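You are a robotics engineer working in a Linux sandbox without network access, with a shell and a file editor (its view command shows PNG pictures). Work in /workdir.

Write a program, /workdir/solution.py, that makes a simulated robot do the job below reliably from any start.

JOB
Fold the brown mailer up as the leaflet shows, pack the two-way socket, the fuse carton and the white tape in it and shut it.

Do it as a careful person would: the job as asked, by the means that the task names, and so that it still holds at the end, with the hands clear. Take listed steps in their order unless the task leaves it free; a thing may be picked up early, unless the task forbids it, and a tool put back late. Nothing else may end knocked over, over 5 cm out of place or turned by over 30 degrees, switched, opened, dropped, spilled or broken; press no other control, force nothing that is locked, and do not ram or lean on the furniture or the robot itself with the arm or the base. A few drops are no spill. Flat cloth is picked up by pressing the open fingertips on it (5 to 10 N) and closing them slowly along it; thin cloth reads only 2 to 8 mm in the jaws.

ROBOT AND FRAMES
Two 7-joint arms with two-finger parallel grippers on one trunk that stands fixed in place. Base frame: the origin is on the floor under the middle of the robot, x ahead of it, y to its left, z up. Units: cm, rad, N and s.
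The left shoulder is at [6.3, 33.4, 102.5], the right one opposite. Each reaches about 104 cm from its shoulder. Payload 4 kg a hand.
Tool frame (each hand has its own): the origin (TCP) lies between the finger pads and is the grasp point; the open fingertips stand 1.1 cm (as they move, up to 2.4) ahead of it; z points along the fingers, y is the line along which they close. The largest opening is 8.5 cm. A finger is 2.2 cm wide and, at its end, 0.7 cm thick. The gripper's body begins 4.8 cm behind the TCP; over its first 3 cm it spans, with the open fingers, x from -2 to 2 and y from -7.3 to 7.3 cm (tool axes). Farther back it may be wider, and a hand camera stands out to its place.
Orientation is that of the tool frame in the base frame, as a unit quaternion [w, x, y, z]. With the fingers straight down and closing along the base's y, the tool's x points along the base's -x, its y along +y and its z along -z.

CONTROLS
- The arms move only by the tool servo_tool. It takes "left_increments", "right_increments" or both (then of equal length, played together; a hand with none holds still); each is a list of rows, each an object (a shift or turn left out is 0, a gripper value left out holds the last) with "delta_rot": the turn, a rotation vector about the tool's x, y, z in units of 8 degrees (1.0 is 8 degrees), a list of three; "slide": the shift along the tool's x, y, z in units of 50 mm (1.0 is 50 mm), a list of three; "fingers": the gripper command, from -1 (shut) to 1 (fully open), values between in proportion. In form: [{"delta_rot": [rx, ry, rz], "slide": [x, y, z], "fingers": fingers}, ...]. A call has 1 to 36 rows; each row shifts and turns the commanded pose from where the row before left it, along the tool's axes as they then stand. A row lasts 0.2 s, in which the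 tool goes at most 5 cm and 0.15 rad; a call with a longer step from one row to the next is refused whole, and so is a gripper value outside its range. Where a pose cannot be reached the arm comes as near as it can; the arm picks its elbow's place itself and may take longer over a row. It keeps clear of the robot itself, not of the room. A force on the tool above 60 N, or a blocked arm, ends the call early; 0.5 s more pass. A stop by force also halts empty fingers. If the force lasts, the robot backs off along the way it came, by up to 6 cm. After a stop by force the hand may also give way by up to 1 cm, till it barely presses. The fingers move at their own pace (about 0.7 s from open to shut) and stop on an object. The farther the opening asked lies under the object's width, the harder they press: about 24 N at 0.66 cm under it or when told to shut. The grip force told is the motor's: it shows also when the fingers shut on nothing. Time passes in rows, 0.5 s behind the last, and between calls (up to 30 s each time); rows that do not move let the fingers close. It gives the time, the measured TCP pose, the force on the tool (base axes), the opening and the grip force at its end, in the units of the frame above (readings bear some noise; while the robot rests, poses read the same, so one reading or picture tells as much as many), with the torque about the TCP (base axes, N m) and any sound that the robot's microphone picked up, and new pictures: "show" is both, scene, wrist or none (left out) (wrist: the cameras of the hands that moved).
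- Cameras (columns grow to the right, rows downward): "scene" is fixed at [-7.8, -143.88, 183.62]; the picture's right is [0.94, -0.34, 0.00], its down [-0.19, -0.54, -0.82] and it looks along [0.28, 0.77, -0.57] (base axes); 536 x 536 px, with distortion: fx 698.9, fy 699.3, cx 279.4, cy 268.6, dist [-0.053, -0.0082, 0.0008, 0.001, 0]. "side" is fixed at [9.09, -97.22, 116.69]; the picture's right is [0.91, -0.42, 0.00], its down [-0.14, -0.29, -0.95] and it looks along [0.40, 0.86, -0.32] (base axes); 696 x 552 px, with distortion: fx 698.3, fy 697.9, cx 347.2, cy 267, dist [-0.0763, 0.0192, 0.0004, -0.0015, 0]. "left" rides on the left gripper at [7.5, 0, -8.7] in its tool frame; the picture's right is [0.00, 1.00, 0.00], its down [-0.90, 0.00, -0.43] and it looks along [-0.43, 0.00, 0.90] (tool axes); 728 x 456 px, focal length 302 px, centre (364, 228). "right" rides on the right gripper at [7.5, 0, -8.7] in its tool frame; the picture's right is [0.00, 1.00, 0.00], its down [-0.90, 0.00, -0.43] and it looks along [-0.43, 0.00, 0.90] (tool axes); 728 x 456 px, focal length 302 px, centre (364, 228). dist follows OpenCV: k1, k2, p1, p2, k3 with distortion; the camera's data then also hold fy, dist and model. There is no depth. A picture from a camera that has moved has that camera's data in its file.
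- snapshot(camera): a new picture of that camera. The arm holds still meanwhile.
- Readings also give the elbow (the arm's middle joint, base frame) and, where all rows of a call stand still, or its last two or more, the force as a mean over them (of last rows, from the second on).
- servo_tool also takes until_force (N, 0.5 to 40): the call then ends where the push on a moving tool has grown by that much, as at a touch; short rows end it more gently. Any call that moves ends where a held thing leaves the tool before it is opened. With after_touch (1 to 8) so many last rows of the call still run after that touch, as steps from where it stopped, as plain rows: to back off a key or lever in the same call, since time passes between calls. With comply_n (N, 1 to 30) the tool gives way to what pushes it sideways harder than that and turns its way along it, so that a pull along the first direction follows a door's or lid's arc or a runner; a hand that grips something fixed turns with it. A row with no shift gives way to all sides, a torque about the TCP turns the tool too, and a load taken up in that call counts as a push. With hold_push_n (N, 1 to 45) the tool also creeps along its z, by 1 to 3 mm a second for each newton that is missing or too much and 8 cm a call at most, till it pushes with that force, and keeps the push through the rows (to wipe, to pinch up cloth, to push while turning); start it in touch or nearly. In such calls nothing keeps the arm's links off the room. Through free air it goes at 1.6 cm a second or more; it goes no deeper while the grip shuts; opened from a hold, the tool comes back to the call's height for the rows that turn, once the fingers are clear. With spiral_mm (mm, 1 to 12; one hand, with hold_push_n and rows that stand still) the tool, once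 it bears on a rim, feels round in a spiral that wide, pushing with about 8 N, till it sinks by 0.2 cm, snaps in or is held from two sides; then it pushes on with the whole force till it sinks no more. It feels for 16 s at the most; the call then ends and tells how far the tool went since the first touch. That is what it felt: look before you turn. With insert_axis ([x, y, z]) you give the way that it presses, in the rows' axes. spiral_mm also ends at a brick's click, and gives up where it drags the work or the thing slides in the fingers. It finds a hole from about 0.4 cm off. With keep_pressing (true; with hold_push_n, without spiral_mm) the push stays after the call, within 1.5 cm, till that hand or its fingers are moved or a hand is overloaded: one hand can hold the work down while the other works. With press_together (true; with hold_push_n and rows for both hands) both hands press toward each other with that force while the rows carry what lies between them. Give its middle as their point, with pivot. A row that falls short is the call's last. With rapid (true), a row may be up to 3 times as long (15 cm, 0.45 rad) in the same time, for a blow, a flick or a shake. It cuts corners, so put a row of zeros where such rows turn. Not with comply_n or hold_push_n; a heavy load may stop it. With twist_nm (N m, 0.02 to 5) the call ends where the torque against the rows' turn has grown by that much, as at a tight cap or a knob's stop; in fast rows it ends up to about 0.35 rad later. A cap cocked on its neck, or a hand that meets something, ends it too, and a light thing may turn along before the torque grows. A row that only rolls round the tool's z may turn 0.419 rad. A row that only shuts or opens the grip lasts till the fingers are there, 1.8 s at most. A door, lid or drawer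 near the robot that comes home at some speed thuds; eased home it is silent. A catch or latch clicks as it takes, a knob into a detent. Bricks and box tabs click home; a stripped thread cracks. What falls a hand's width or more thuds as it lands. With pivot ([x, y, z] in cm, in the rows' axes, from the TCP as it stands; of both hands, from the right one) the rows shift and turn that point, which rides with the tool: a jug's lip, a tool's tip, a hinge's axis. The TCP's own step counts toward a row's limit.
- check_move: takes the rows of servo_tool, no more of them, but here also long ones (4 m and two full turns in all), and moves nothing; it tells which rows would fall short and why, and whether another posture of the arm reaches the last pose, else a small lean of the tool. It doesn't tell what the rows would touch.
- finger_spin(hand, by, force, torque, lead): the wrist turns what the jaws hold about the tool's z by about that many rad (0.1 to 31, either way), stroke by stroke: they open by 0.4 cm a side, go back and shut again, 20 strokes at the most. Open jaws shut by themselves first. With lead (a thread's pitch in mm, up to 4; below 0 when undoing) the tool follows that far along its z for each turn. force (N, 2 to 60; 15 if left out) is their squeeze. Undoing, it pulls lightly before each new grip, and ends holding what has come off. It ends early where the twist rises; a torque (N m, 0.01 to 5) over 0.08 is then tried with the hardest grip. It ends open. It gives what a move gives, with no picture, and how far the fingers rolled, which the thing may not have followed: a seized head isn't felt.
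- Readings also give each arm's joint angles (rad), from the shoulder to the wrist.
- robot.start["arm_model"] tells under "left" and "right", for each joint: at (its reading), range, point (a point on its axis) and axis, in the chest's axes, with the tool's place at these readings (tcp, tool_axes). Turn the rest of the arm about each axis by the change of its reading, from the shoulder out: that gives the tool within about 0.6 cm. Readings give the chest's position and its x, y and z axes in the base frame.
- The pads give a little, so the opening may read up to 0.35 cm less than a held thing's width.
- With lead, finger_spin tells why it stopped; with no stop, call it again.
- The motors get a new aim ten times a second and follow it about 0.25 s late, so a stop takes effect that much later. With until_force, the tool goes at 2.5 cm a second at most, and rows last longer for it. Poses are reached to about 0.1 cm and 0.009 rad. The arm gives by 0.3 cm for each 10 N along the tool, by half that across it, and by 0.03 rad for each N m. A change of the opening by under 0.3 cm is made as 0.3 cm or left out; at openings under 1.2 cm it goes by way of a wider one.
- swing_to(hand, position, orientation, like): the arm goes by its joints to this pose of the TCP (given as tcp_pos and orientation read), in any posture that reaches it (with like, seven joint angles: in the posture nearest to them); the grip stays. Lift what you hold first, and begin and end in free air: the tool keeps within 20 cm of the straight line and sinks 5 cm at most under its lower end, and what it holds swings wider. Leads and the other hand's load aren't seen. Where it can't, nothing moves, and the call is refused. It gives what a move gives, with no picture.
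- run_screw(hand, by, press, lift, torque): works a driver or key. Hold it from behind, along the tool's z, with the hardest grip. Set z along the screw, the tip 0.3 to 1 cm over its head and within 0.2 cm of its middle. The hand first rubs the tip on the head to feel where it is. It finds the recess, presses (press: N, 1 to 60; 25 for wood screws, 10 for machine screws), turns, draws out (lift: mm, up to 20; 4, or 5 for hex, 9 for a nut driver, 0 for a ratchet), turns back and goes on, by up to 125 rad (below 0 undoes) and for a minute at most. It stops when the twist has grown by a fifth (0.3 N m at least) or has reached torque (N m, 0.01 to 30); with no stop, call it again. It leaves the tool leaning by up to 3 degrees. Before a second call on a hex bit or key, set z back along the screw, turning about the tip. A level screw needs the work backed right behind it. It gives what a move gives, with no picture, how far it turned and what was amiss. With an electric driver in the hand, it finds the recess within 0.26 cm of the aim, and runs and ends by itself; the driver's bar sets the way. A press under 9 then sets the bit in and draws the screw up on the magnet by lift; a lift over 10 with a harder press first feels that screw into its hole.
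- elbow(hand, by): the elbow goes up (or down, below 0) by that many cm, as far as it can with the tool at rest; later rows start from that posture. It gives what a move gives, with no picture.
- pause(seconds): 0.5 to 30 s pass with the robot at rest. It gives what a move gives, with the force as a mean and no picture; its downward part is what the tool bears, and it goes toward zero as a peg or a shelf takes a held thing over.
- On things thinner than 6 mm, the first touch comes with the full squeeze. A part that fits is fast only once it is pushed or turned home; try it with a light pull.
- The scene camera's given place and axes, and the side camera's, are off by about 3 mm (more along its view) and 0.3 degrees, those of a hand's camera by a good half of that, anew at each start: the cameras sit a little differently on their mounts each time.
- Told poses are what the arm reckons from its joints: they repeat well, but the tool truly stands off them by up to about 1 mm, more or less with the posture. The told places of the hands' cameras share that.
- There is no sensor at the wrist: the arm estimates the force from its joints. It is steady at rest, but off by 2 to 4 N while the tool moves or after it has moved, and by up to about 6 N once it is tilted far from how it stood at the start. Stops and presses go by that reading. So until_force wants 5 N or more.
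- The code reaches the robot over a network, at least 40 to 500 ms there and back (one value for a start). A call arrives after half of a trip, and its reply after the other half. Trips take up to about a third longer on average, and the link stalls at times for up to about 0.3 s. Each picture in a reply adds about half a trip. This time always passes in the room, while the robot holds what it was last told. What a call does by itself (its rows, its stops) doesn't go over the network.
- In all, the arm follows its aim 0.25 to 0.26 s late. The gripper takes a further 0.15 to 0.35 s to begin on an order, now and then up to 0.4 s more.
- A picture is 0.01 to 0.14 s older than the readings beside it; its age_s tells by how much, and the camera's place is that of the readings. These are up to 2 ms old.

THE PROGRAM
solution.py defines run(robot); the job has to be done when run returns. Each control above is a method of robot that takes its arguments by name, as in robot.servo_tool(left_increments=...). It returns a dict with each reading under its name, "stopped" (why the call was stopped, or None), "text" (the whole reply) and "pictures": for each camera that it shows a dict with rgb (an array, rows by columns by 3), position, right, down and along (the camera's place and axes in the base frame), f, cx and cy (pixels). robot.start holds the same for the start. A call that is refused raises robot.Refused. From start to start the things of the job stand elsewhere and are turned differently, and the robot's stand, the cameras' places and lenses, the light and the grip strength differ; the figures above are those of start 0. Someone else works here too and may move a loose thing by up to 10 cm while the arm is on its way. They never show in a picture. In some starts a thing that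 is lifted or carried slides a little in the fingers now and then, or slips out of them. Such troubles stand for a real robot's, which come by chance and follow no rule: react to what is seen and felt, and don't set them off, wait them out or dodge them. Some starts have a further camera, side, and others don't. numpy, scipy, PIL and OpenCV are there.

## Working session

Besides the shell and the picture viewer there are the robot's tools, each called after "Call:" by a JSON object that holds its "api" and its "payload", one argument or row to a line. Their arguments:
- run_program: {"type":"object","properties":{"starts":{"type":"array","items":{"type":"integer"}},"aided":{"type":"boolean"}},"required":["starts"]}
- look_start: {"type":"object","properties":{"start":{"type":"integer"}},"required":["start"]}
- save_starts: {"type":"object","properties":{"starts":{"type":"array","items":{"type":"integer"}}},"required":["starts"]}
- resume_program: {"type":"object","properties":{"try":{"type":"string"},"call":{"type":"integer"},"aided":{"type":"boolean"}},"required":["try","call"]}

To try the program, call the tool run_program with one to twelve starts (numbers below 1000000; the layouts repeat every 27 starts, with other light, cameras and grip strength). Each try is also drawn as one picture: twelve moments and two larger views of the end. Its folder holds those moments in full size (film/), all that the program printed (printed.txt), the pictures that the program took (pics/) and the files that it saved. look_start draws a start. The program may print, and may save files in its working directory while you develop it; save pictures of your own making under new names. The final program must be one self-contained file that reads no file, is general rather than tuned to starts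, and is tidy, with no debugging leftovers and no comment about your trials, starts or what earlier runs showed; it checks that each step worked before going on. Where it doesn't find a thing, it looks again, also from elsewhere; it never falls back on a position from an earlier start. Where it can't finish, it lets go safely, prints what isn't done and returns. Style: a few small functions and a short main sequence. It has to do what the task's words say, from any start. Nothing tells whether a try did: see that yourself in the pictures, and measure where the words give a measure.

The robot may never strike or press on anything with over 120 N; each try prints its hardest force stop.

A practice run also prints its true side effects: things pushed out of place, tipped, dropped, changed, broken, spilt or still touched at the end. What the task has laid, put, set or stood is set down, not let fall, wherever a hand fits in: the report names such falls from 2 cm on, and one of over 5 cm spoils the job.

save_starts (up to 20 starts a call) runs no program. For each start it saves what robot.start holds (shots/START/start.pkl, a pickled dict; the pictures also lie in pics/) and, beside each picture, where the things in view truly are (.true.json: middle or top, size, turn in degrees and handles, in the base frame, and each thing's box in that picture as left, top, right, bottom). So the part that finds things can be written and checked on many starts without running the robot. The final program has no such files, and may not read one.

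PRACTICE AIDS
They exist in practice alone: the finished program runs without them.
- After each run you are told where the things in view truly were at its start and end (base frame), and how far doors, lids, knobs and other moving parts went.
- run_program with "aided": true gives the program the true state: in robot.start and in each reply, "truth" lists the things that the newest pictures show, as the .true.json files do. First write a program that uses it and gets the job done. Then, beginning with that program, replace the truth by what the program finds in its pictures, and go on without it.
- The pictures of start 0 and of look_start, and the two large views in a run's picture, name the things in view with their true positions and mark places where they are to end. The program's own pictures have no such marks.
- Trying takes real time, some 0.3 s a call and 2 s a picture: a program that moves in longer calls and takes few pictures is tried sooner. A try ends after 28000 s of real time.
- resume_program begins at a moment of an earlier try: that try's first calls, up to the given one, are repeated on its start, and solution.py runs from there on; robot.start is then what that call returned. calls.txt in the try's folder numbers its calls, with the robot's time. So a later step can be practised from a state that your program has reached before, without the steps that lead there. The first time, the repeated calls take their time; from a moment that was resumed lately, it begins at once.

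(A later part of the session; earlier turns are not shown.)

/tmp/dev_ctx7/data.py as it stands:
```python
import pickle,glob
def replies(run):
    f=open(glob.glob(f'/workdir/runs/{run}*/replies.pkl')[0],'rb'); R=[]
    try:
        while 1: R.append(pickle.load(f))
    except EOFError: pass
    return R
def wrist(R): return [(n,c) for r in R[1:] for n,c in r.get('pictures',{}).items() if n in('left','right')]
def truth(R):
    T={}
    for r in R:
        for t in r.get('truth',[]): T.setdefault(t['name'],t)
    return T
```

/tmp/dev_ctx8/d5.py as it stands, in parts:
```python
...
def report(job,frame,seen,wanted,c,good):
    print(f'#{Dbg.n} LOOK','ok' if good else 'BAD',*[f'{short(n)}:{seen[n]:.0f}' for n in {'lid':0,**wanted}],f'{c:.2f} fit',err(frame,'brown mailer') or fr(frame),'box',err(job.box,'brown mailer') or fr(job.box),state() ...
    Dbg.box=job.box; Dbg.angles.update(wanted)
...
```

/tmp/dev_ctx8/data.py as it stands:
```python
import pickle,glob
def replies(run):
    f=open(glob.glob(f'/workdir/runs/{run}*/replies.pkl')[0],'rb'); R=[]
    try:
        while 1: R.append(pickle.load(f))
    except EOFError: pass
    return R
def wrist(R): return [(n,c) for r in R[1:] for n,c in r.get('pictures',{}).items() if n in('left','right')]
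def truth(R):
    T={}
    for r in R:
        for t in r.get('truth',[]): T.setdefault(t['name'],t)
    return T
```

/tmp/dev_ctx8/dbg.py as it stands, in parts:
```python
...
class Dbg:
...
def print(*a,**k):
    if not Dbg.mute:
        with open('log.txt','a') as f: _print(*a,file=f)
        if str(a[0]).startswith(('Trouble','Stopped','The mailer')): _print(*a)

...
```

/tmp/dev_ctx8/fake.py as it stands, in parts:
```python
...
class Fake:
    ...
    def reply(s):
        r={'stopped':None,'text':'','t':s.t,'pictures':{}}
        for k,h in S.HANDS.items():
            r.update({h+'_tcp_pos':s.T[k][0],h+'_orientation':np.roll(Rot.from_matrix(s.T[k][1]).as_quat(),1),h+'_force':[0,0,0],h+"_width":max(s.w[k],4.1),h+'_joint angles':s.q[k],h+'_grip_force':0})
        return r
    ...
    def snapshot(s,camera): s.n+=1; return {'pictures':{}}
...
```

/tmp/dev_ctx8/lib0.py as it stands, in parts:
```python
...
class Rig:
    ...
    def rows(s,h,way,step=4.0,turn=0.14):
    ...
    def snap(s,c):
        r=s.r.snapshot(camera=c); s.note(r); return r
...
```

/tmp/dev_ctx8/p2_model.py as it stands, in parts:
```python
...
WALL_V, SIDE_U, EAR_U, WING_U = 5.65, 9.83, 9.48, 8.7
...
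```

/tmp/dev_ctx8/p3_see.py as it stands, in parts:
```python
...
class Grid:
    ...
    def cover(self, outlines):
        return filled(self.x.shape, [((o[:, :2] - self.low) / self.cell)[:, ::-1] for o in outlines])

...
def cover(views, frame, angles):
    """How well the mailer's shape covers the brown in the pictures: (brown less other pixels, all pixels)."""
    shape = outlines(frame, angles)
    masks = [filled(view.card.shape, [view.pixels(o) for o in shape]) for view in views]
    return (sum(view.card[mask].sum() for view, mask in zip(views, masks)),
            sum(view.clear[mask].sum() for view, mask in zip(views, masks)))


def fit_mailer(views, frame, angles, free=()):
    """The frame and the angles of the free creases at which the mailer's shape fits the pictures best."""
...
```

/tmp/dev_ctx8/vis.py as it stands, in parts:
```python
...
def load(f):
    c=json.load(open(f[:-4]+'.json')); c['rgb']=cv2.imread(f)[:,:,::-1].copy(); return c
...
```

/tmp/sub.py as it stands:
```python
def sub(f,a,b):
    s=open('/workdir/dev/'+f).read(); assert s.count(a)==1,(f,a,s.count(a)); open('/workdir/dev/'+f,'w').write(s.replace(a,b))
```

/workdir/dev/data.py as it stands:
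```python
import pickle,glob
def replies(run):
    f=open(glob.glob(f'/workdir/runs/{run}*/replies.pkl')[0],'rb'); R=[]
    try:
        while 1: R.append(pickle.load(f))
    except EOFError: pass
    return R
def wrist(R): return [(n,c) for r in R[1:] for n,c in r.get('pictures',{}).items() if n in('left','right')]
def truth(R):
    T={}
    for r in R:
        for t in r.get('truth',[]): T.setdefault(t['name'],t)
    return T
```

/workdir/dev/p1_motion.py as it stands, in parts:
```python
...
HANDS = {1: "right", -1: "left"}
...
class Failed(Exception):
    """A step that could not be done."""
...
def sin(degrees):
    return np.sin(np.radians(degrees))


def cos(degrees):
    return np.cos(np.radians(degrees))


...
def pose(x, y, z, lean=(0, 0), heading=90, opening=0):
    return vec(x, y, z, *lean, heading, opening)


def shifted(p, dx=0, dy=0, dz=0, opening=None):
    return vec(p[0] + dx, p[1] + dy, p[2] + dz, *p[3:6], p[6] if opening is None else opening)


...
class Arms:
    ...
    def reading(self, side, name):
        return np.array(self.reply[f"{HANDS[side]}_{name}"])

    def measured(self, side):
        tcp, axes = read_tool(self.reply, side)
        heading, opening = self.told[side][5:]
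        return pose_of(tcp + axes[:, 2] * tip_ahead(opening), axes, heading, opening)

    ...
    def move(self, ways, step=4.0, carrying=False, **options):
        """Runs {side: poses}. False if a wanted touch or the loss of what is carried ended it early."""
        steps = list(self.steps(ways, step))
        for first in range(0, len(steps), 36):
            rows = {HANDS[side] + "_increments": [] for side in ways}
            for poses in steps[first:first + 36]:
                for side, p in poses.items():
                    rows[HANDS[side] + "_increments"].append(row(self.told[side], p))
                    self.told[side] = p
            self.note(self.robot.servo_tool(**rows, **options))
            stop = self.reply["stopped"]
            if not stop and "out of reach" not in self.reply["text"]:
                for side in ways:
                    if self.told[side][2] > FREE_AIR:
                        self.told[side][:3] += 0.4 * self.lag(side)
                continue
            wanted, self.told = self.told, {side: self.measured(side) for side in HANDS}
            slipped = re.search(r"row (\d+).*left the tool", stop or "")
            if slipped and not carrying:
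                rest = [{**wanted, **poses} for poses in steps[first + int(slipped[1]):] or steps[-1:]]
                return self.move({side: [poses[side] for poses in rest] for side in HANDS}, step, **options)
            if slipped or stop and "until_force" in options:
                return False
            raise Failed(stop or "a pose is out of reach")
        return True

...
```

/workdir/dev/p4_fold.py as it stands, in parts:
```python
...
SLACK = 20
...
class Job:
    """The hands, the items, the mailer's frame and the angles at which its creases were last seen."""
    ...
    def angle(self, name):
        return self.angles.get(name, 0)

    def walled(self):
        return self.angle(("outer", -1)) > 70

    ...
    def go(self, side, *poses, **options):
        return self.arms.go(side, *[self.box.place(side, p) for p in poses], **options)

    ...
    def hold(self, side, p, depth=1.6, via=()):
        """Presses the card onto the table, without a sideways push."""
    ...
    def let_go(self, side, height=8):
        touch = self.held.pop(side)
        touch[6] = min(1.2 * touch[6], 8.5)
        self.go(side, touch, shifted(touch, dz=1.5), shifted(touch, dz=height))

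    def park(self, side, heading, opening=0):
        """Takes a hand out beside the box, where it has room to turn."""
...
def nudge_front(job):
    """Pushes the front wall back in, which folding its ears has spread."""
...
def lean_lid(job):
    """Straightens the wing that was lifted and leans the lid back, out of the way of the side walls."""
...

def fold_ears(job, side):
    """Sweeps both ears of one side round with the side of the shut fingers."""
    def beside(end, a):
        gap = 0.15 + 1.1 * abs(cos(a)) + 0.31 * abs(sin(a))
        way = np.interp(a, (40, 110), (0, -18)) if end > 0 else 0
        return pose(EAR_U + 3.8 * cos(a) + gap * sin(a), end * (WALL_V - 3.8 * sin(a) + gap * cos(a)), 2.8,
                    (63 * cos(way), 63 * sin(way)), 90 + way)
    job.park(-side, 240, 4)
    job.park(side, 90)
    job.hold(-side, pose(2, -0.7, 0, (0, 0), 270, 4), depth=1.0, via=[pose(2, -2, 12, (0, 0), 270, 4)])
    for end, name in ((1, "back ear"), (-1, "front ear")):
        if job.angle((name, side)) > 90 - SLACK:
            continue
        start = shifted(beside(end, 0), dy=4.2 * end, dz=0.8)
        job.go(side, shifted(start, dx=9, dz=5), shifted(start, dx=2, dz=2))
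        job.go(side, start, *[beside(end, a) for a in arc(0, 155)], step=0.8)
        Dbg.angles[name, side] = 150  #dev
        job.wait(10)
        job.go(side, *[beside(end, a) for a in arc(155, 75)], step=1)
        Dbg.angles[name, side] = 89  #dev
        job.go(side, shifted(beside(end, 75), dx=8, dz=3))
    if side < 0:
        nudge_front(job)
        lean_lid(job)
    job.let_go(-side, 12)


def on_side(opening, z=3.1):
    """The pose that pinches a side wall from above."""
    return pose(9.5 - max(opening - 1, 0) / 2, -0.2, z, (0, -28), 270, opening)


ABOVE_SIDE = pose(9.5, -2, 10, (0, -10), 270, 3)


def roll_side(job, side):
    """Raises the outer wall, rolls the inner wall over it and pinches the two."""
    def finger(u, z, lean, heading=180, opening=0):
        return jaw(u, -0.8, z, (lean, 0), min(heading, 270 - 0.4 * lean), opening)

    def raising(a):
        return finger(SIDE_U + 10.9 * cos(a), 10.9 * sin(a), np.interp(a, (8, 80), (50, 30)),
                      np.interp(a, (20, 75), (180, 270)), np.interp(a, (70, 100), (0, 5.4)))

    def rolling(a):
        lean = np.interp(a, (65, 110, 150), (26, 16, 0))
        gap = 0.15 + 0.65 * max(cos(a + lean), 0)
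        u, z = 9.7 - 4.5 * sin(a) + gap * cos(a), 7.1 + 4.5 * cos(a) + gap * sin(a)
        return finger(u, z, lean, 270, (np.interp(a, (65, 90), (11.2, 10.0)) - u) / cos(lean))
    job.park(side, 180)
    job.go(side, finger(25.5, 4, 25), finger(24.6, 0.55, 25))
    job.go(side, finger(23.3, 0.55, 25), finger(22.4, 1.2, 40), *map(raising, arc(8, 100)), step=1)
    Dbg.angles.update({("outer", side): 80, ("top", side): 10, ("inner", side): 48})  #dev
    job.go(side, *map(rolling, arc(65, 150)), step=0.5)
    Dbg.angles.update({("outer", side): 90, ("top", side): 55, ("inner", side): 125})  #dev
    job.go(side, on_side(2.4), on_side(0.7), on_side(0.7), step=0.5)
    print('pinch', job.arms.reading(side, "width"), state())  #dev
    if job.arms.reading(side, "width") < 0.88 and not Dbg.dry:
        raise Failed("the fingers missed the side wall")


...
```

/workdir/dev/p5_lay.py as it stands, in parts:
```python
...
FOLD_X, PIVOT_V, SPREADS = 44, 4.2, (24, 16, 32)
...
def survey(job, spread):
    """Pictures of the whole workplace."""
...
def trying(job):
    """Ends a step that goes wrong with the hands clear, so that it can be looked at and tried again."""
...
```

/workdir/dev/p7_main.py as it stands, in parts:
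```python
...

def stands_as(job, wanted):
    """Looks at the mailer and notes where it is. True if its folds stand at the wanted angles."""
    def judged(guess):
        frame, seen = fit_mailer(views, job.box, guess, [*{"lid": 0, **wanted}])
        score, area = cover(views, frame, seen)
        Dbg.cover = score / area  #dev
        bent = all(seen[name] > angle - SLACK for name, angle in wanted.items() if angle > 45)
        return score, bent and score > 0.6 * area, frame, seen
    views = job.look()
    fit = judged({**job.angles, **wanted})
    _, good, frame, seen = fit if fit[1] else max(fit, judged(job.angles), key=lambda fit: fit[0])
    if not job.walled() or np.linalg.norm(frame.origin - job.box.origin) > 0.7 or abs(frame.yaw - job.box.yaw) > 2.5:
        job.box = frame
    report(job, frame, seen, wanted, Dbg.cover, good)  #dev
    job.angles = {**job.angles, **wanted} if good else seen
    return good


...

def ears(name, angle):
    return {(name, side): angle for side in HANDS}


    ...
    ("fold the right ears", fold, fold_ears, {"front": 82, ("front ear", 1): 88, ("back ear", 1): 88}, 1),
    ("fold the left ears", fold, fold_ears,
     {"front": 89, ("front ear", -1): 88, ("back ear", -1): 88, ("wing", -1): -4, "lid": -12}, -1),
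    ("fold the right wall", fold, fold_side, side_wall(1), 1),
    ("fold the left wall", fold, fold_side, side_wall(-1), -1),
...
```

```bash
cd /workdir; cat dev/ev.py | head -30; cat > /tmp/left.py <<'E'
import pickle,glob,os,sys
import numpy as np
for d in sorted(glob.glob('/workdir/runs/0[3-5]*')):
    p=d+'/replies.pkl'
    if not os.path.exists(p): continue
    f=open(p,'rb'); i=0; prev=None
    while True:
        try: r=pickle.load(f)
        except Exception: break
        s=r.get('stopped') or ''
        if 'left the tool' in s:
            h='right' if 'right hand' in s else 'left'
            print(os.path.basename(d),i,s[:32],'w',prev.get(h+'_width'),r[h+'_width'],'F',prev.get(h+'_force'),r[h+'_force'],'pos',prev.get(h+'_tcp_pos'),r[h+'_tcp_pos'])
        if 'left_width' in r: prev=r
        i+=1
E
python3 /tmp/left.py | cut -c1-220 | awk '!seen[$2 $3 $4 $5 $6 $9 $10 $12]++' | head -50
```

```text
import sys,time; sys.path.insert(0,'/workdir/dev')
from data import *
exec(''.join(open('/workdir/dev/'+f).read() for f in('p1_motion.py','p2_model.py','p3_see.py')))
np.set_printoptions(precision=2,suppress=True,linewidth=200)
import json
def pic(p):
    c=json.load(open(p+'.json')); c={k:np.array(v) if isinstance(v,list) else v for k,v in c.items()}; c['rgb']=cv2.imread(p+'.png')[...,::-1]; return c
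030_start1 6 stopped in row 10 (right hand):  w 6.0 2.96 F [1.5, -0.4, -1.4] [0.9, -0.9, 2.5] pos [40.56, -16.27, 85.9] [40.61, -16.16, 74.86]
031_start1 4 stopped in row 3 (right hand): t w 2.89 2.32 F [-3.4, -2.7, 22.5] [-1.2, -0.8, 0.7] pos [58.1, -16.63, 76.13] [59.76, -17.68, 76.39]
031_start1 123 stopped in row 1 (right hand): t w 3.19 3.19 F [0.2, 1.1, 5.6] [0.5, 0.6, 2.9] pos [43.26, -8.49, 77.8] [43.23, -8.64, 77.67]
040_start1 213 stopped in row 25 (left hand): t w 6.08 6.04 F [-0.9, 2.1, 12.6] [-0.5, 2.2, 4.0] pos [52.37, 11.12, 79.97] [52.24, 11.21, 79.88]
040_start1 232 stopped in row 2 (right hand): t w 6.55 6.59 F [-9.6, -20.1, 21.8] [-0.5, -3.3, 7.6] pos [52.59, -12.58, 80.25] [52.77, -12.72, 80.52]
043_start1 248 stopped in row 15 (left hand): t w 5.28 3.65 F [-0.7, 1.1, 2.6] [-1.5, -0.1, 1.3] pos [51.4, 0.82, 86.26] [51.25, 0.88, 85.59]
044_start1 248 stopped in row 17 (left hand): t w 6.88 4.16 F [-0.4, 0.9, 3.5] [-1.3, -0.4, 1.0] pos [51.19, 0.83, 85.38] [51.52, 0.87, 84.67]
045_start1 250 stopped in row 1 (left hand): th w 4.08 4.12 F [-0.7, 0.3, 2.0] [0.5, 0.0, 0.4] pos [51.6, 0.82, 84.68] [51.58, 0.82, 84.73]
048_start0 296 stopped in row 28 (right hand):  w 4.0 0.65 F [-1.6, -0.5, -0.2] [0.6, -0.2, 0.0] pos [46.79, -23.94, 78.25] [51.85, 0.77, 83.85]
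049_start0 90 stopped in row 4 (left hand): th w 8.65 8.47 F [3.5, 3.0, 25.4] [-0.4, 1.3, -2.8] pos [41.67, 1.84, 73.7] [41.57, 1.59, 78.69]
050_start0 147 stopped in row 1 (left hand): th w 4.15 4.0 F [-2.3, 5.6, 23.8] [-1.0, 1.0, 4.1] pos [37.62, 2.16, 74.62] [37.65, 2.24, 74.66]
050_start0 384 stopped in row 6 (left hand): th w 7.6 7.55 F [-1.1, 2.0, 4.2] [-0.9, 2.0, -0.4] pos [49.62, 0.25, 83.86] [49.18, 0.47, 84.81]
050_start4 229 stopped in row 28 (left hand): t w 5.44 2.85 F [1.3, 1.1, 1.3] [2.9, -0.2, 2.4] pos [43.63, 11.31, 83.15] [44.13, 8.64, 77.72]
050_start7 410 stopped in row 14 (left hand): t w 8.28 8.44 F [-3.7, 5.1, 14.1] [-1.1, -0.7, 0.7] pos [47.07, -0.31, 82.36] [46.7, -0.05, 85.06]
054_start0 387 stopped in row 3 (right hand): t w 3.67 2.6 F [0.9, -1.0, 1.1] [1.8, -2.7, 0.0] pos [46.83, -22.01, 75.05] [46.79, -21.97, 77.76]
055_start0 304 stopped in row 8 (right hand): t w 4.0 0.35 F [-0.3, 0.6, -1.3] [1.5, -1.3, 0.5] pos [64.54, -31.98, 77.83] [50.8, -32.0, 77.88]
055_start0 432 stopped in row 3 (left hand): th w 5.75 4.08 F [1.2, 2.4, 10.3] [1.7, 1.0, 3.0] pos [50.83, 0.89, 84.87] [50.12, 0.89, 83.9]
055_start1 164 stopped in row 1 (right hand): t w 4.05 3.69 F [-0.2, -0.8, 16.1] [0.4, -2.8, 1.9] pos [43.79, -1.77, 74.49] [43.83, -1.86, 74.57]
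055_start14 286 stopped in row 3 (left hand): th w 0.84 0.65 F [0.2, -2.0, 2.1] [1.2, -0.1, 0.8] pos [43.33, 9.02, 77.26] [43.43, 9.11, 77.26]
055_start14 502 stopped in row 11 (left hand): t w 8.37 7.48 F [-0.9, 2.0, 10.6] [1.2, -0.9, -0.9] pos [48.02, -0.19, 82.62] [47.97, -0.13, 85.02]
055_start16 287 stopped in row 27 (right hand):  w 3.72 2.29 F [1.4, -0.4, -0.6] [1.2, 0.3, -1.1] pos [46.95, -21.92, 77.71] [46.99, -21.9, 77.73]
055_start16 455 stopped in row 3 (left hand): th w 4.2 4.2 F [-2.3, 1.8, 2.9] [-0.8, 1.5, 1.0] pos [50.58, 1.07, 84.53] [50.45, 1.04, 84.22]
056_start32 178 stopped in row 1 (right hand): t w 4.09 4.09 F [-4.0, -3.8, 20.6] [-0.7, 0.5, -1.2] pos [44.31, -2.07, 74.52] [44.3, -2.19, 74.56]
056_start33 130 stopped in row 1 (left hand): th w 4.1 4.03 F [-4.2, 3.7, 18.9] [0.0, 1.6, 1.0] pos [42.89, 1.68, 74.5] [42.89, 1.74, 74.56]
058_start21 307 stopped in row 28 (left hand): t w 5.48 2.6 F [2.5, 2.2, 1.3] [0.2, -0.2, 0.3] pos [44.05, 10.96, 83.31] [44.59, 8.41, 77.78]
058_start36 202 stopped in row 18 (right hand):  w 4.08 4.0 F [0.1, 0.3, 17.4] [1.6, 0.3, 1.3] pos [44.91, -2.28, 74.49] [44.94, -2.5, 74.55]
058_start38 351 stopped in row 3 (right hand): t w 3.99 2.9 F [2.3, 1.3, 1.4] [0.8, 0.4, 1.4] pos [61.0, -30.4, 75.04] [61.07, -30.4, 77.78]
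058_start38 474 stopped in row 5 (left hand): th w 4.09 4.12 F [-1.5, 0.2, 0.9] [0.0, -0.7, 0.5] pos [50.57, 0.67, 84.56] [50.1, 0.62, 83.78]
```

```bash
cd /workdir; cat > dev/t12.py <<'E'

_go=Job.go
def sgo(job,side,*poses,**k):
    if Dbg.n>=201 and len(poses)>4:
        live=job.robot.r.start; print('live',live['right_tcp_pos'],live['right_force'],live['left_tcp_pos'],live['t'])
        _go(job,side,*poses[:9],tag='p',**k); print('    R',job.arms.reading(1,'force'),job.arms.measured(1)[:3],job.arms.reply['stopped'])
        snap(job.arms,'scene','right')
        raise SystemExit
    return _go(job,side,*poses,**k)
Job.go=sgo
E
R="'058_start36',201" dev/all t12.py
```

```text
(no output)
```

Call:
{"api": "resume_program", "payload": {
  "try": "058_start36",
  "call": 201,
  "aided": true
}}

```text
start 36: the program ran to its end; ended at 510 s after 3 calls; force stops 0; side effects: order box is still touched; order box left back ear is still touched; picture: runs/060_start36/film.png
truly, at the start (base frame, cm): brown mailer middle [50.7, 4.1, 72.1], turned -56.0 degrees; two-way socket middle [45.3, -21.3, 73.0], turned -160.0 degrees; brown mailer inside top [51.1, 4.3, 72.3], turned -56.0 degrees; fuse carton middle [55.9, -26.0, 72.9], turned 23.0 degrees; white tape middle [64.0, 32.7, 72.9], turned 168.0 degrees; brown mailer right inner wall middle [61.8, -12.5, 72.1], turned to 0.0 degrees (shut 90.0, open 0.0); brown mailer right wall top middle [59.9, -9.6, 72.1], turned to 0.0 degrees (shut 90.0, open 0.0); brown mailer right front ear middle [50.2, -10.7, 72.1], turned to -0.0 degrees (shut 90.0, open 0.0); brown mailer left back ear middle [51.3, 18.9, 72.1], turned to 0.0 degrees (shut 90.0, open 0.0); brown mailer left inner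 wall middle [39.7, 20.7, 72.1], turned to 0.0 degrees (shut 90.0, open 0.0); brown mailer left wall top middle [41.6, 17.8, 72.1], turned to 0.0 degrees (shut 90.0, open 0.0); brown mailer left lid wing middle [59.2, 23.0, 72.1], turned to 0.0 degrees (shut 90.0, open 0.0); brown mailer left outer wall middle [43.5, 14.9, 72.1], turned to -0.0 degrees (shut 90.0, open 0.0); brown mailer right outer wall middle [58.0, -6.7, 72.1], turned to -0.0 degrees (shut 90.0, open 0.0); brown mailer back wall middle [58.1, 9.0, 72.1], turned to -0.0 degrees (shut 90.0, open 0.0); brown mailer left front ear middle [36.9, 9.3, 72.1], turned to -0.0 degrees (shut 90.0, open 0.0)
truly, at the end (base frame, cm): brown mailer middle [45.5, -0.3, 72.1], turned -89.0 degrees; two-way socket middle [34.9, -30.8, 73.0], turned -160.0 degrees; brown mailer inside top [45.9, -0.3, 72.3], turned -89.0 degrees; fuse carton middle [56.1, -31.1, 72.9], turned 22.0 degrees; white tape middle [64.2, 37.1, 72.9], turned 168.0 degrees; brown mailer left back ear middle [48.7, 10.8, 75.1], turned to 54.0 degrees (shut 90.0, open 0.0); brown mailer left outer wall middle [45.2, 12.7, 72.2], turned to 0.1 degrees (shut 90.0, open 0.0); brown mailer left wall top middle [45.1, 16.2, 72.2], turned to -0.0 degrees (shut 90.0, open 0.0); brown mailer front wall middle [39.4, -0.4, 75.2], turned to 81.5 degrees (shut 90.0, open 0.0); brown mailer back wall middle [51.0, -0.2, 75.3], turned to 92.4 degrees (shut 90.0, open 0.0); brown mailer left inner wall middle [45.0, 19.6, 72.2], turned to -0.0 degrees (shut 90.0, open 0.0); brown mailer right front ear middle [42.1, -9.9, 75.5], turned to 89.1 degrees (shut 90.0, open 0.0); brown mailer right back ear middle [48.7, -9.9, 75.1], turned to 84.5 degrees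 (shut 90.0, open 0.0); brown mailer left lid wing middle [49.8, 10.8, 83.9], turned to 13.8 degrees (shut 90.0, open 0.0); brown mailer left front ear middle [38.1, 11.3, 75.0], turned to -24.0 degrees (shut 90.0, open 0.0); brown mailer right outer wall middle [45.8, -13.3, 72.2], turned to 0.0 degrees (shut 90.0, open 0.0)
truly, parts that move: brown mailer right inner wall turns from 90 (shut) to 0 (open) degrees: 0 at the start, 0 to 0 on the way, 0 at the end; brown mailer right wall top turns from 90 (shut) to 0 (open) degrees: 0 at the start, 0 to 0 on the way, 0 at the end; brown mailer right front ear turns from 90 (shut) to 0 (open) degrees: -0 at the start, -0 to 89.1 on the way, 89.1 at the end; brown mailer left back ear turns from 90 (shut) to 0 (open) degrees: 0 at the start, -24.6 to 54 on the way, 54 at the end; brown mailer left inner wall turns from 90 (shut) to 0 (open) degrees: 0 at the start, 0 to 0 on the way, -0 at the end; brown mailer left wall top turns from 90 (shut) to 0 (open) degrees: 0 at the start, 0 to 0 on the way, -0 at the end; brown mailer left lid wing turns from 90 (shut) to 0 (open) degrees: 0 at the start, 0 to 13.8 on the way, 13.8 at the end; brown mailer left outer wall turns from 90 (shut) to 0 (open) degrees: -0 at the start, -0 to 0.1 on the way, 0.1 at the end
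```

```bash
cd /workdir; cat runs/060_start36/log.txt | cut -c1-200; ls runs/060_start36/pics | tail -4
```

```text
#202 p l e(-0.07,0.00,0.02) F(-1,-0,-4) bw=92 lbe=54 rbe=84
    R [-1.6 -2.7 17.4] [44.93 -2.43 72.17] None
snap M(-0.1,-0.1) y-1 bw=92 fw=82 lbe=54 lfe=-24 lwing=14 rbe=84 rfe=89
244_scene.json
244_scene.png
245_right.json
245_right.png
```

```bash
cd /workdir; R="'058_start36',201" dev/all; mkdir -p /tmp/w && cd /tmp/w && cat > cap.py <<'E'
import json
g={}
exec(open('/workdir/solution.py').read(),g)
class R:
    class Refused(Exception): pass
    start=None
    def servo_tool(s,**k):
        json.dump(k,open('/tmp/w/rows.json','w')); raise SystemExit
g['run'](R())
E
python3 cap.py; python3 - <<'E'
import json
k=json.load(open('/tmp/w/rows.json'))
print({a:len(b) for a,b in k.items()})
open('/workdir/solution.py','w').write(f'''
def run(robot):
    s=robot.start; print(s['t'],s['right_tcp_pos'],s['right_force'])
    r=robot.servo_tool(**{k!r})
    print(r['t'],r['right_tcp_pos'],r['right_force'],r['left_tcp_pos'],r['stopped'])
    robot.snapshot(camera="scene"); robot.snapshot(camera="right")
''')
E
```

```text
{'left_increments': 30}
```

Call:
{"api": "resume_program", "payload": {
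  "try": "058_start36",
  "call": 201,
  "aided": true
}}

```text
start 36: the program ran to its end; ended at 493 s after 3 calls; force stops 0; side effects: order box left back ear is still touched; picture: runs/061_start36/film.png
truly, at the start (base frame, cm): brown mailer middle [50.7, 4.1, 72.1], turned -56.0 degrees; two-way socket middle [45.3, -21.3, 73.0], turned -160.0 degrees; brown mailer inside top [51.1, 4.3, 72.3], turned -56.0 degrees; fuse carton middle [55.9, -26.0, 72.9], turned 23.0 degrees; white tape middle [64.0, 32.7, 72.9], turned 168.0 degrees; brown mailer right inner wall middle [61.8, -12.5, 72.1], turned to 0.0 degrees (shut 90.0, open 0.0); brown mailer right wall top middle [59.9, -9.6, 72.1], turned to 0.0 degrees (shut 90.0, open 0.0); brown mailer right front ear middle [50.2, -10.7, 72.1], turned to -0.0 degrees (shut 90.0, open 0.0); brown mailer left back ear middle [51.3, 18.9, 72.1], turned to 0.0 degrees (shut 90.0, open 0.0); brown mailer left inner wall middle [39.7, 20.7, 72.1], turned to 0.0 degrees (shut 90.0, open 0.0); brown mailer left wall top middle [41.6, 17.8, 72.1], turned to 0.0 degrees (shut 90.0, open 0.0); brown mailer left lid wing middle [59.2, 23.0, 72.1], turned to 0.0 degrees (shut 90.0, open 0.0); brown mailer left outer wall middle [43.5, 14.9, 72.1], turned to -0.0 degrees (shut 90.0, open 0.0); brown mailer right outer wall middle [58.0, -6.7, 72.1], turned to -0.0 degrees (shut 90.0, open 0.0); brown mailer back wall middle [58.1, 9.0, 72.1], turned to -0.0 degrees (shut 90.0, open 0.0); brown mailer left front ear middle [36.9, 9.3, 72.1], turned to -0.0 degrees (shut 90.0, open 0.0)
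truly, at the end (base frame, cm): brown mailer middle [44.8, -1.3, 72.1], turned -84.0 degrees; two-way socket middle [34.9, -30.8, 73.0], turned -160.0 degrees; brown mailer inside top [45.2, -1.3, 72.3], turned -84.0 degrees; fuse carton middle [56.1, -31.1, 72.9], turned 22.0 degrees; white tape middle [64.2, 37.1, 72.9], turned 168.0 degrees; brown mailer left back ear middle [48.4, 11.0, 75.2], turned to 19.2 degrees (shut 90.0, open 0.0); brown mailer back wall middle [50.4, -0.7, 75.3], turned to 90.4 degrees (shut 90.0, open 0.0); brown mailer front wall middle [38.7, -1.9, 75.2], turned to 81.5 degrees (shut 90.0, open 0.0); brown mailer left wall top middle [43.2, 15.1, 72.2], turned to 0.0 degrees (shut 90.0, open 0.0); brown mailer left outer wall middle [43.5, 11.6, 72.2], turned to 0.0 degrees (shut 90.0, open 0.0); brown mailer left inner wall middle [42.8, 18.5, 72.2], turned to -0.0 degrees (shut 90.0, open 0.0); brown mailer right front ear middle [42.1, -11.1, 75.5], turned to 89.0 degrees (shut 90.0, open 0.0); brown mailer right back ear middle [48.9, -10.7, 75.1], turned to 84.5 degrees (shut 90.0, open 0.0); brown mailer left lid wing middle [48.7, 10.1, 84.0], turned to 13.8 degrees (shut 90.0, open 0.0); brown mailer lid middle [50.3, -0.7, 83.9], turned to 0.2 degrees (shut 90.0, open 0.0); brown mailer right outer wall middle [46.1, -14.2, 72.2], turned to 0.0 degrees (shut 90.0, open 0.0)
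truly, parts that move: brown mailer right inner wall turns from 90 (shut) to 0 (open) degrees: 0 at the start, 0 to 0 on the way, 0 at the end; brown mailer right wall top turns from 90 (shut) to 0 (open) degrees: 0 at the start, 0 to 0 on the way, 0 at the end; brown mailer right front ear turns from 90 (shut) to 0 (open) degrees: -0 at the start, -0 to 89.1 on the way, 89 at the end; brown mailer left back ear turns from 90 (shut) to 0 (open) degrees: 0 at the start, -24.6 to 19.5 on the way, 19.2 at the end; brown mailer left inner wall turns from 90 (shut) to 0 (open) degrees: 0 at the start, 0 to 0 on the way, -0 at the end; brown mailer left wall top turns from 90 (shut) to 0 (open) degrees: 0 at the start, 0 to 0 on the way, 0 at the end; brown mailer left lid wing turns from 90 (shut) to 0 (open) degrees: 0 at the start, 0 to 13.8 on the way, 13.8 at the end; brown mailer left outer wall turns from 90 (shut) to 0 (open) degrees: -0 at the start, -0 to 0.1 on the way, 0 at the end
489.2 [44.89, -2.31, 74.5] [0.1, 0.3, 17.4]
493.2 [44.92, -2.48, 74.56] [-0.5, -1.4, 0.4] [48.84, 14.95, 75.93] stopped in row 16 (right hand): the held thing left the tool; the commanded pose is now the measured one
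```

```bash
cd /workdir; cat > dev/ears.py <<'E'
import pickle,glob,os,sys
import numpy as np
for pat in sys.argv[1:]:
  for d in sorted(glob.glob(f'/workdir/runs/{pat}*')):
    p=d+'/replies.pkl'
    if not os.path.exists(p): continue
    f=open(p,'rb'); R=[]
    while True:
        try: r=pickle.load(f); r.pop('pictures',0); R.append(r)
        except Exception: break
    o=[]
    for i in range(1,len(R)):
        a,b=R[i-1],R[i]
        if 'left_width' not in a or 'left_width' not in b: continue
        for h,m in (('left','right'),('right','left')):
            if 3.9<a[h+'_width']<4.3 and a[h+'_force'][2]>8 and abs(a[h+'_tcp_pos'][2]-74.5)<0.3 and b['t']-a['t']>3.9 and np.linalg.norm(np.subtract(a[m+'_tcp_pos'],b[m+'_tcp_pos']))>3 and b[m+'_tcp_pos'][2]<77:
                o.append(f"{i}{m[0]}:{np.linalg.norm(np.subtract(a[h+'_force'],b[h+'_force'])[:2]):.1f}")
    print(os.path.basename(d),*o)
E
python3 dev/ears.py 055 056 057 058
```

```text
055_start0 140r:0.1 145r:0.4 164l:0.2 169l:0.1
055_start1 141r:0.4 146r:0.7 148r:0.1
055_start14 176r:0.1 181r:0.2 200l:0.2 205l:0.3
055_start16 140r:0.4 145r:3.4 164l:0.5 169l:0.2
055_start21
056_start21
056_start29 132r:0.4 137r:0.2 158l:0.2 163l:0.1
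056_start32 154r:0.6 159r:0.1 181l:0.1 186l:0.1
056_start33 133r:0.6 138r:0.1 159l:0.7 164l:0.2
056_start35 204r:0.2 209r:0.3 230l:0.5 235l:0.4
057_start29 132r:0.4 137r:0.2 158l:0.2 163l:0.1
058_start21 190r:0.3 195r:0.4 216l:0.4 221l:0.2
058_start33 132r:1.5 137r:0.3 158l:0.3 163l:0.2
058_start36 176r:0.4 181r:0.3 202l:1.5 208l:0.9 238l:0.2
058_start37 154r:1.4 159r:0.1 180l:0.2 185l:0.1
058_start38 176r:0.1 181r:0.6 202l:0.2 207l:0.2
```

```bash
cd /workdir; ls runs/061_start36/pics; python3 - <<'E'
import cv2,glob,numpy as np
a=cv2.imread(sorted(glob.glob('/workdir/runs/061_start36/pics/*right.png'))[-1]); b=cv2.imread(sorted(glob.glob('/workdir/runs/061_start36/pics/*scene.png'))[-1])
b=cv2.resize(b[150:378,170:398],None,fx=2,fy=2)
cv2.imwrite('/tmp/a.png',np.hstack([a,b]))
E
```

```text
244_scene.json
244_scene.png
245_right.json
245_right.png
```

View /tmp/a.png

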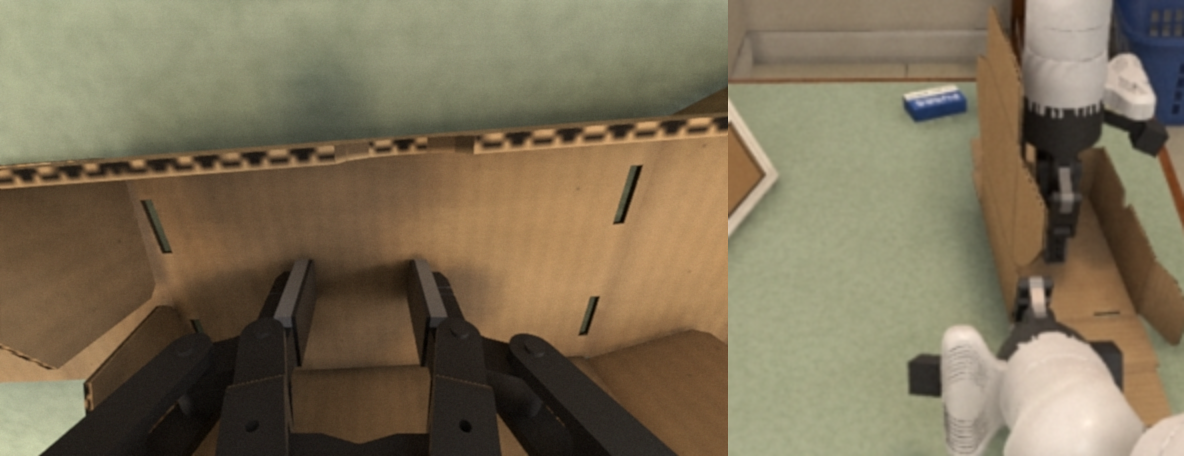

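```bash
cd /workdir; cat > dev/lk.py <<'E'
import glob,re,sys,collections
D=collections.defaultdict(list)
for pat in sys.argv[1:]:
  for d in sorted(glob.glob(f'/workdir/runs/{pat}*/log.txt')):
    for l in open(d):
        m=re.match(r'#\d+ LOOK (ok|BAD) (.*) ([\d.]+) fit\s+e?\((.*?)\)',l)
        if m:
            a=dict((k,int(v)) for k,v in (x.split(':') for x in m[2].split()))
            D[' '.join(a)].append((a['lid'],float(m[3]),m[1],d.split('/')[3]))
for k,v in D.items():
    print(k,len(v),'\n  lid',sorted(x[0] for x in v),'\n  cov',*sorted(round(100*x[1]) for x in v))
E
python3 dev/lk.py 055 056 057 058
```

```text
lid front rfe lfe 19 
  lid [-1, -1, -1, -1, 0, 0, 0, 0, 0, 0, 0, 0, 0, 0, 0, 0, 0, 0, 1] 
  cov 94 94 96 96 96 96 96 96 96 96 96 96 96 97 97 97 97 97 98
lid back lw rbe lbe 15 
  lid [-1, 2, 2, 2, 2, 2, 2, 2, 3, 4, 4, 4, 5, 6, 17] 
  cov 92 93 94 95 95 95 95 95 95 95 95 96 96 96 97
lid front rfe rbe 13 
  lid [-15, -15, -13, -11, -11, -11, -11, -10, -10, -10, -10, -10, -8] 
  cov 93 93 94 95 95 96 96 96 96 97 97 97 97
lid front lfe lbe lw 14 
  lid [-36, -20, -17, -16, -16, -16, -15, -14, -14, -14, -14, -13, -13, -13] 
  cov 94 94 94 95 96 96 96 96 96 97 97 97 97 98
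lid ro rt ri 13 
  lid [-116, -17, -17, -16, -15, -15, -14, -14, -14, -13, -12, -12, -11] 
  cov 70 95 95 95 95 95 95 96 96 96 97 97 97
lid lo lt li 16 
  lid [-16, -15, -15, -13, -13, -12, -12, -12, -12, -12, -12, -12, -11, -10, -10, -4] 
  cov 80 91 93 93 94 94 94 95 95 95 95 95 96 96 96 96
lid 26 
  lid [-110, -16, -16, -14, -14, -13, -13, -13, -13, -12, -12, -12, -12, -12, -12, -12, -12, -12, -11, -11, -11, -11, -11, -10, -10, 79] 
  cov 70 78 78 79 79 80 80 80 80 81 81 82 83 84 85 86 87 89 90 92 92 92 92 94 95 95
lid tuck 35 
  lid [-68, 0, 0, 1, 1, 1, 2, 2, 3, 4, 4, 4, 4, 5, 8, 10, 10, 35, 37, 53, 53, 55, 55, 89, 89, 89, 89, 90, 90, 90, 90, 90, 90, 90, 90] 
  cov 61 72 73 75 75 75 76 76 77 77 77 77 78 78 78 79 81 88 88 89 90 90 90 90 90 90 91 91 91 91 92 92 93 93 93
lid rw 12 
  lid [1, 1, 2, 2, 2, 2, 2, 2, 2, 2, 2, 3] 
  cov 76 76 78 80 80 80 80 80 81 81 82 83
lid lw 12 
  lid [1, 1, 1, 2, 2, 2, 2, 2, 2, 2, 4, 4] 
  cov 80 80 81 81 83 83 83 83 83 84 84 85
```

```bash
cd /workdir; cat /tmp/sub.py; cp -r dev /tmp/dev_ctx9a; cat > /tmp/e.py <<'E'
import sys; sys.path.insert(0,'/tmp')
from sub import sub
D='/workdir/dev/'
sub(D+'p1_motion.py','''            slipped = re.search(r"row (\\d+).*left the tool", stop or "")
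            if slipped and not carrying:
''','''            slipped = re.search(r"row (\\d+) \\((\\w+).*left the tool", stop or "")
            if slipped and slipped[2] not in [HANDS[side] for side in ways]:
                raise Failed("the mailer slid away under the hand that held it down")
            if slipped and not carrying:
''')
sub(D+'p1_motion.py','''if slipped or stop and "until_force" in options:''','''if slipped or "as much as was asked" in str(stop):''')
sub(D+'p4_fold.py','''        gap = 0.15 + 1.1 * abs(cos(a)) + 0.31 * abs(sin(a))
        way = np.interp(a, (40, 110), (0, -18)) if end > 0 else 0
        return pose(EAR_U + 3.8 * cos(a) + gap * sin(a), end * (WALL_V - 3.8 * sin(a) + gap * cos(a)), 2.8,
''','''        r, gap = np.interp(a, (0, 30), (4.35, 3.8)), 0.15 + 1.1 * abs(cos(a)) + 0.31 * abs(sin(a))
        way = np.interp(a, (40, 110), (0, -18)) if end > 0 else 0
        return pose(EAR_U + r * cos(a) + gap * sin(a), end * (WALL_V - r * sin(a) + gap * cos(a)), 2.8,
''')
sub(D+'p4_fold.py','start = shifted(beside(end, 0), dy=4.2 * end, dz=0.8)','start = shifted(beside(end, 0), -1, 4.2 * end, 0.8)')
sub(D+'p4_fold.py','''    if side < 0:
        nudge_front(job)
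        lean_lid(job)
    job.let_go(-side, 12)
''','''    job.let_go(-side, 12)


def square_up(job):
    """Makes way for the side walls."""
    hold_base(job, 1)
    nudge_front(job)
    lean_lid(job)
    job.let_go(1, 12)
''')
sub(D+'p4_fold.py','''    job.park(-side, 240, 4)
    job.park(side, 90)
    job.hold(-side, pose(2, -0.7, 0, (0, 0), 270, 4), depth=1.0, via=[pose(2, -2, 12, (0, 0), 270, 4)])
    for end''','''    hold_base(job, -side)
    for end''')
sub(D+'p4_fold.py','''def fold_ears(job, side):''','''def hold_base(job, side):
    """One hand presses on the base between the walls, the other stands ready beside the box."""
    job.park(side, 240, 4)
    job.park(-side, 90)
    job.hold(side, pose(2, -0.7, 0, (0, 0), 270, 4), depth=1.0, via=[pose(2, -2, 12, (0, 0), 270, 4)])


def fold_ears(job, side):''')
sub(D+'p4_fold.py','''    if job.arms.reading(side, "width") < 0.88 and not Dbg.dry:
        raise Failed("the fingers missed the side wall")''','''    if not 0.88 < job.arms.reading(side, "width") < 2.3 and not Dbg.dry:
        raise Failed("the side wall did not roll over")''')
s=open(D+'p7_main.py').read()
a=s.index('def stands_as'); b=s.index('def ears(')
s=s[:a]+'''def find_mailer(job, wanted):
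    """The mailer's frame and the angles of its creases, seen from close by or else from high up."""
    def fitted(guess):
        frame, seen = fit_mailer(views, job.box, guess, [*{"lid": 0, **wanted}])
        return *cover(views, frame, seen), frame, seen
    hoped = {**job.angles, **wanted}
    lids = job.angle("lid"), hoped.get("lid", 0)
    for look in (job.look, lambda: survey(job, SPREADS[0])):
        views = look()
        fit = fitted(hoped)
        score, area, frame, seen = fit if bent(fit[3], wanted) else max(fit, fitted(job.angles), key=lambda f: f[0])
        report(job, frame, seen, wanted, score / area, bent(seen, wanted))  #dev
        if score > (0.6 if job.walled() else 0.8) * area and min(lids) - 35 < seen["lid"] < max(lids) + 35:
            return frame, seen
    raise Failed("the mailer does not lie as it should")


def bent(seen, wanted):
    return all(seen[name] > angle - SLACK for name, angle in wanted.items() if angle > 45)


def stands_as(job, wanted):
    """Looks at the mailer and notes where it is. True if its folds stand at the wanted angles."""
    frame, seen = find_mailer(job, wanted)
    if not job.walled() or np.linalg.norm(frame.origin - job.box.origin) > 0.7 or abs(frame.yaw - job.box.yaw) > 2.5:
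        job.box = frame
    Dbg.box = job.box  #dev
    job.angles = {**job.angles, **wanted} if bent(seen, wanted) else seen
    return bent(seen, wanted)


def fold(job, action, wanted, *side):
    """Does a step until it is seen to be done. One that was cut short is always given a second go."""
    for attempt in range(3):
        finished = False
        with trying(job):
            action(job, *side)
            finished = True
        if stands_as(job, wanted) and (finished or attempt):
            return
    raise Failed("the card does not stay as it should")


'''+s[b:]
s=s.replace('''    ("fold the left ears", fold, fold_ears,
     {"front": 89, ("front ear", -1): 88, ("back ear", -1): 88, ("wing", -1): -4, "lid": -12}, -1),
''','''    ("fold the left ears", fold, fold_ears, {"front": 80, ("front ear", -1): 88, ("back ear", -1): 88}, -1),
    ("square the walls up", fold, square_up, {"front": 89, ("wing", -1): -4, "lid": -12}),
''')
open(D+'p7_main.py','w').write(s)
E
python3 /tmp/e.py; grep -n "stopped" runs/0[45]*/log.txt | sed -E 's/.*stopped in row [0-9]+ \([a-z ]+\): //; s/[0-9]+ N//' | cut -c1-60 | sort | uniq -c
```

```text
def sub(f,a,b):
    s=open('/workdir/dev/'+f).read(); assert s.count(a)==1,(f,a,s.count(a)); open('/workdir/dev/'+f,'w').write(s.replace(a,b))
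     14 the force on the tool changed by as much as was asked; the c
      5 the force on the tool passed its limit at  (the readings are
      3 the held thing left the tool; the commanded pose is now the Traceback (most recent call last):
  File "/tmp/e.py", line 4, in <module>
    sub(D+'p1_motion.py','''            slipped = re.search(r"row (\\d+).*left the tool", stop or "")
    ~~~^^^^^^^^^^^^^^^^^^^^^^^^^^^^^^^^^^^^^^^^^^^^^^^^^^^^^^^^^^^^^^^^^^^^^^^^^^^^^^^^^^^^^^^^^^^^^^
                if slipped and not carrying:
                ^^^^^^^^^^^^^^^^^^^^^^^^^^^^
    ...<3 lines>...
                if slipped and not carrying:
                ^^^^^^^^^^^^^^^^^^^^^^^^^^^^
    ''')
    ^^^^
  File "/tmp/sub.py", line 2, in sub
    s=open('/workdir/dev/'+f).read(); assert s.count(a)==1,(f,a,s.count(a)); open('/workdir/dev/'+f,'w').write(s.replace(a,b))
      ~~~~^^^^^^^^^^^^^^^^^^^
FileNotFoundError: [Errno 2] No such file or directory: '/workdir/dev//workdir/dev/p1_motion.py'
```

```bash
cd /workdir; sed -i "s#^D='/workdir/dev/'#D=''#; s#open(D+'p7_main.py'#open('/workdir/dev/p7_main.py'#g" /tmp/e.py; python3 /tmp/e.py; dev/all; FROM=3 TO=5 X=44 timeout 500 dev/dry 0 | tail -20; cat dev/dry
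```

```text
time 1372.899999999999 calls 421
#!/bin/bash
python3 /workdir/dev/fake.py ${1:-1} | sed 's/[lr]\/[a-z]*:\(-0.[01]\|0.[0-7]\)(\(pad\|fing\).) //g; s/[lr]\/[a-z]*:\(1\.[0-9]\|0\.[89]\)([a-z+-]*) //g; s/HANDS:\(1\.[2-9]\|2\..\)([^)]*)//' | awk 'NF>1'
```

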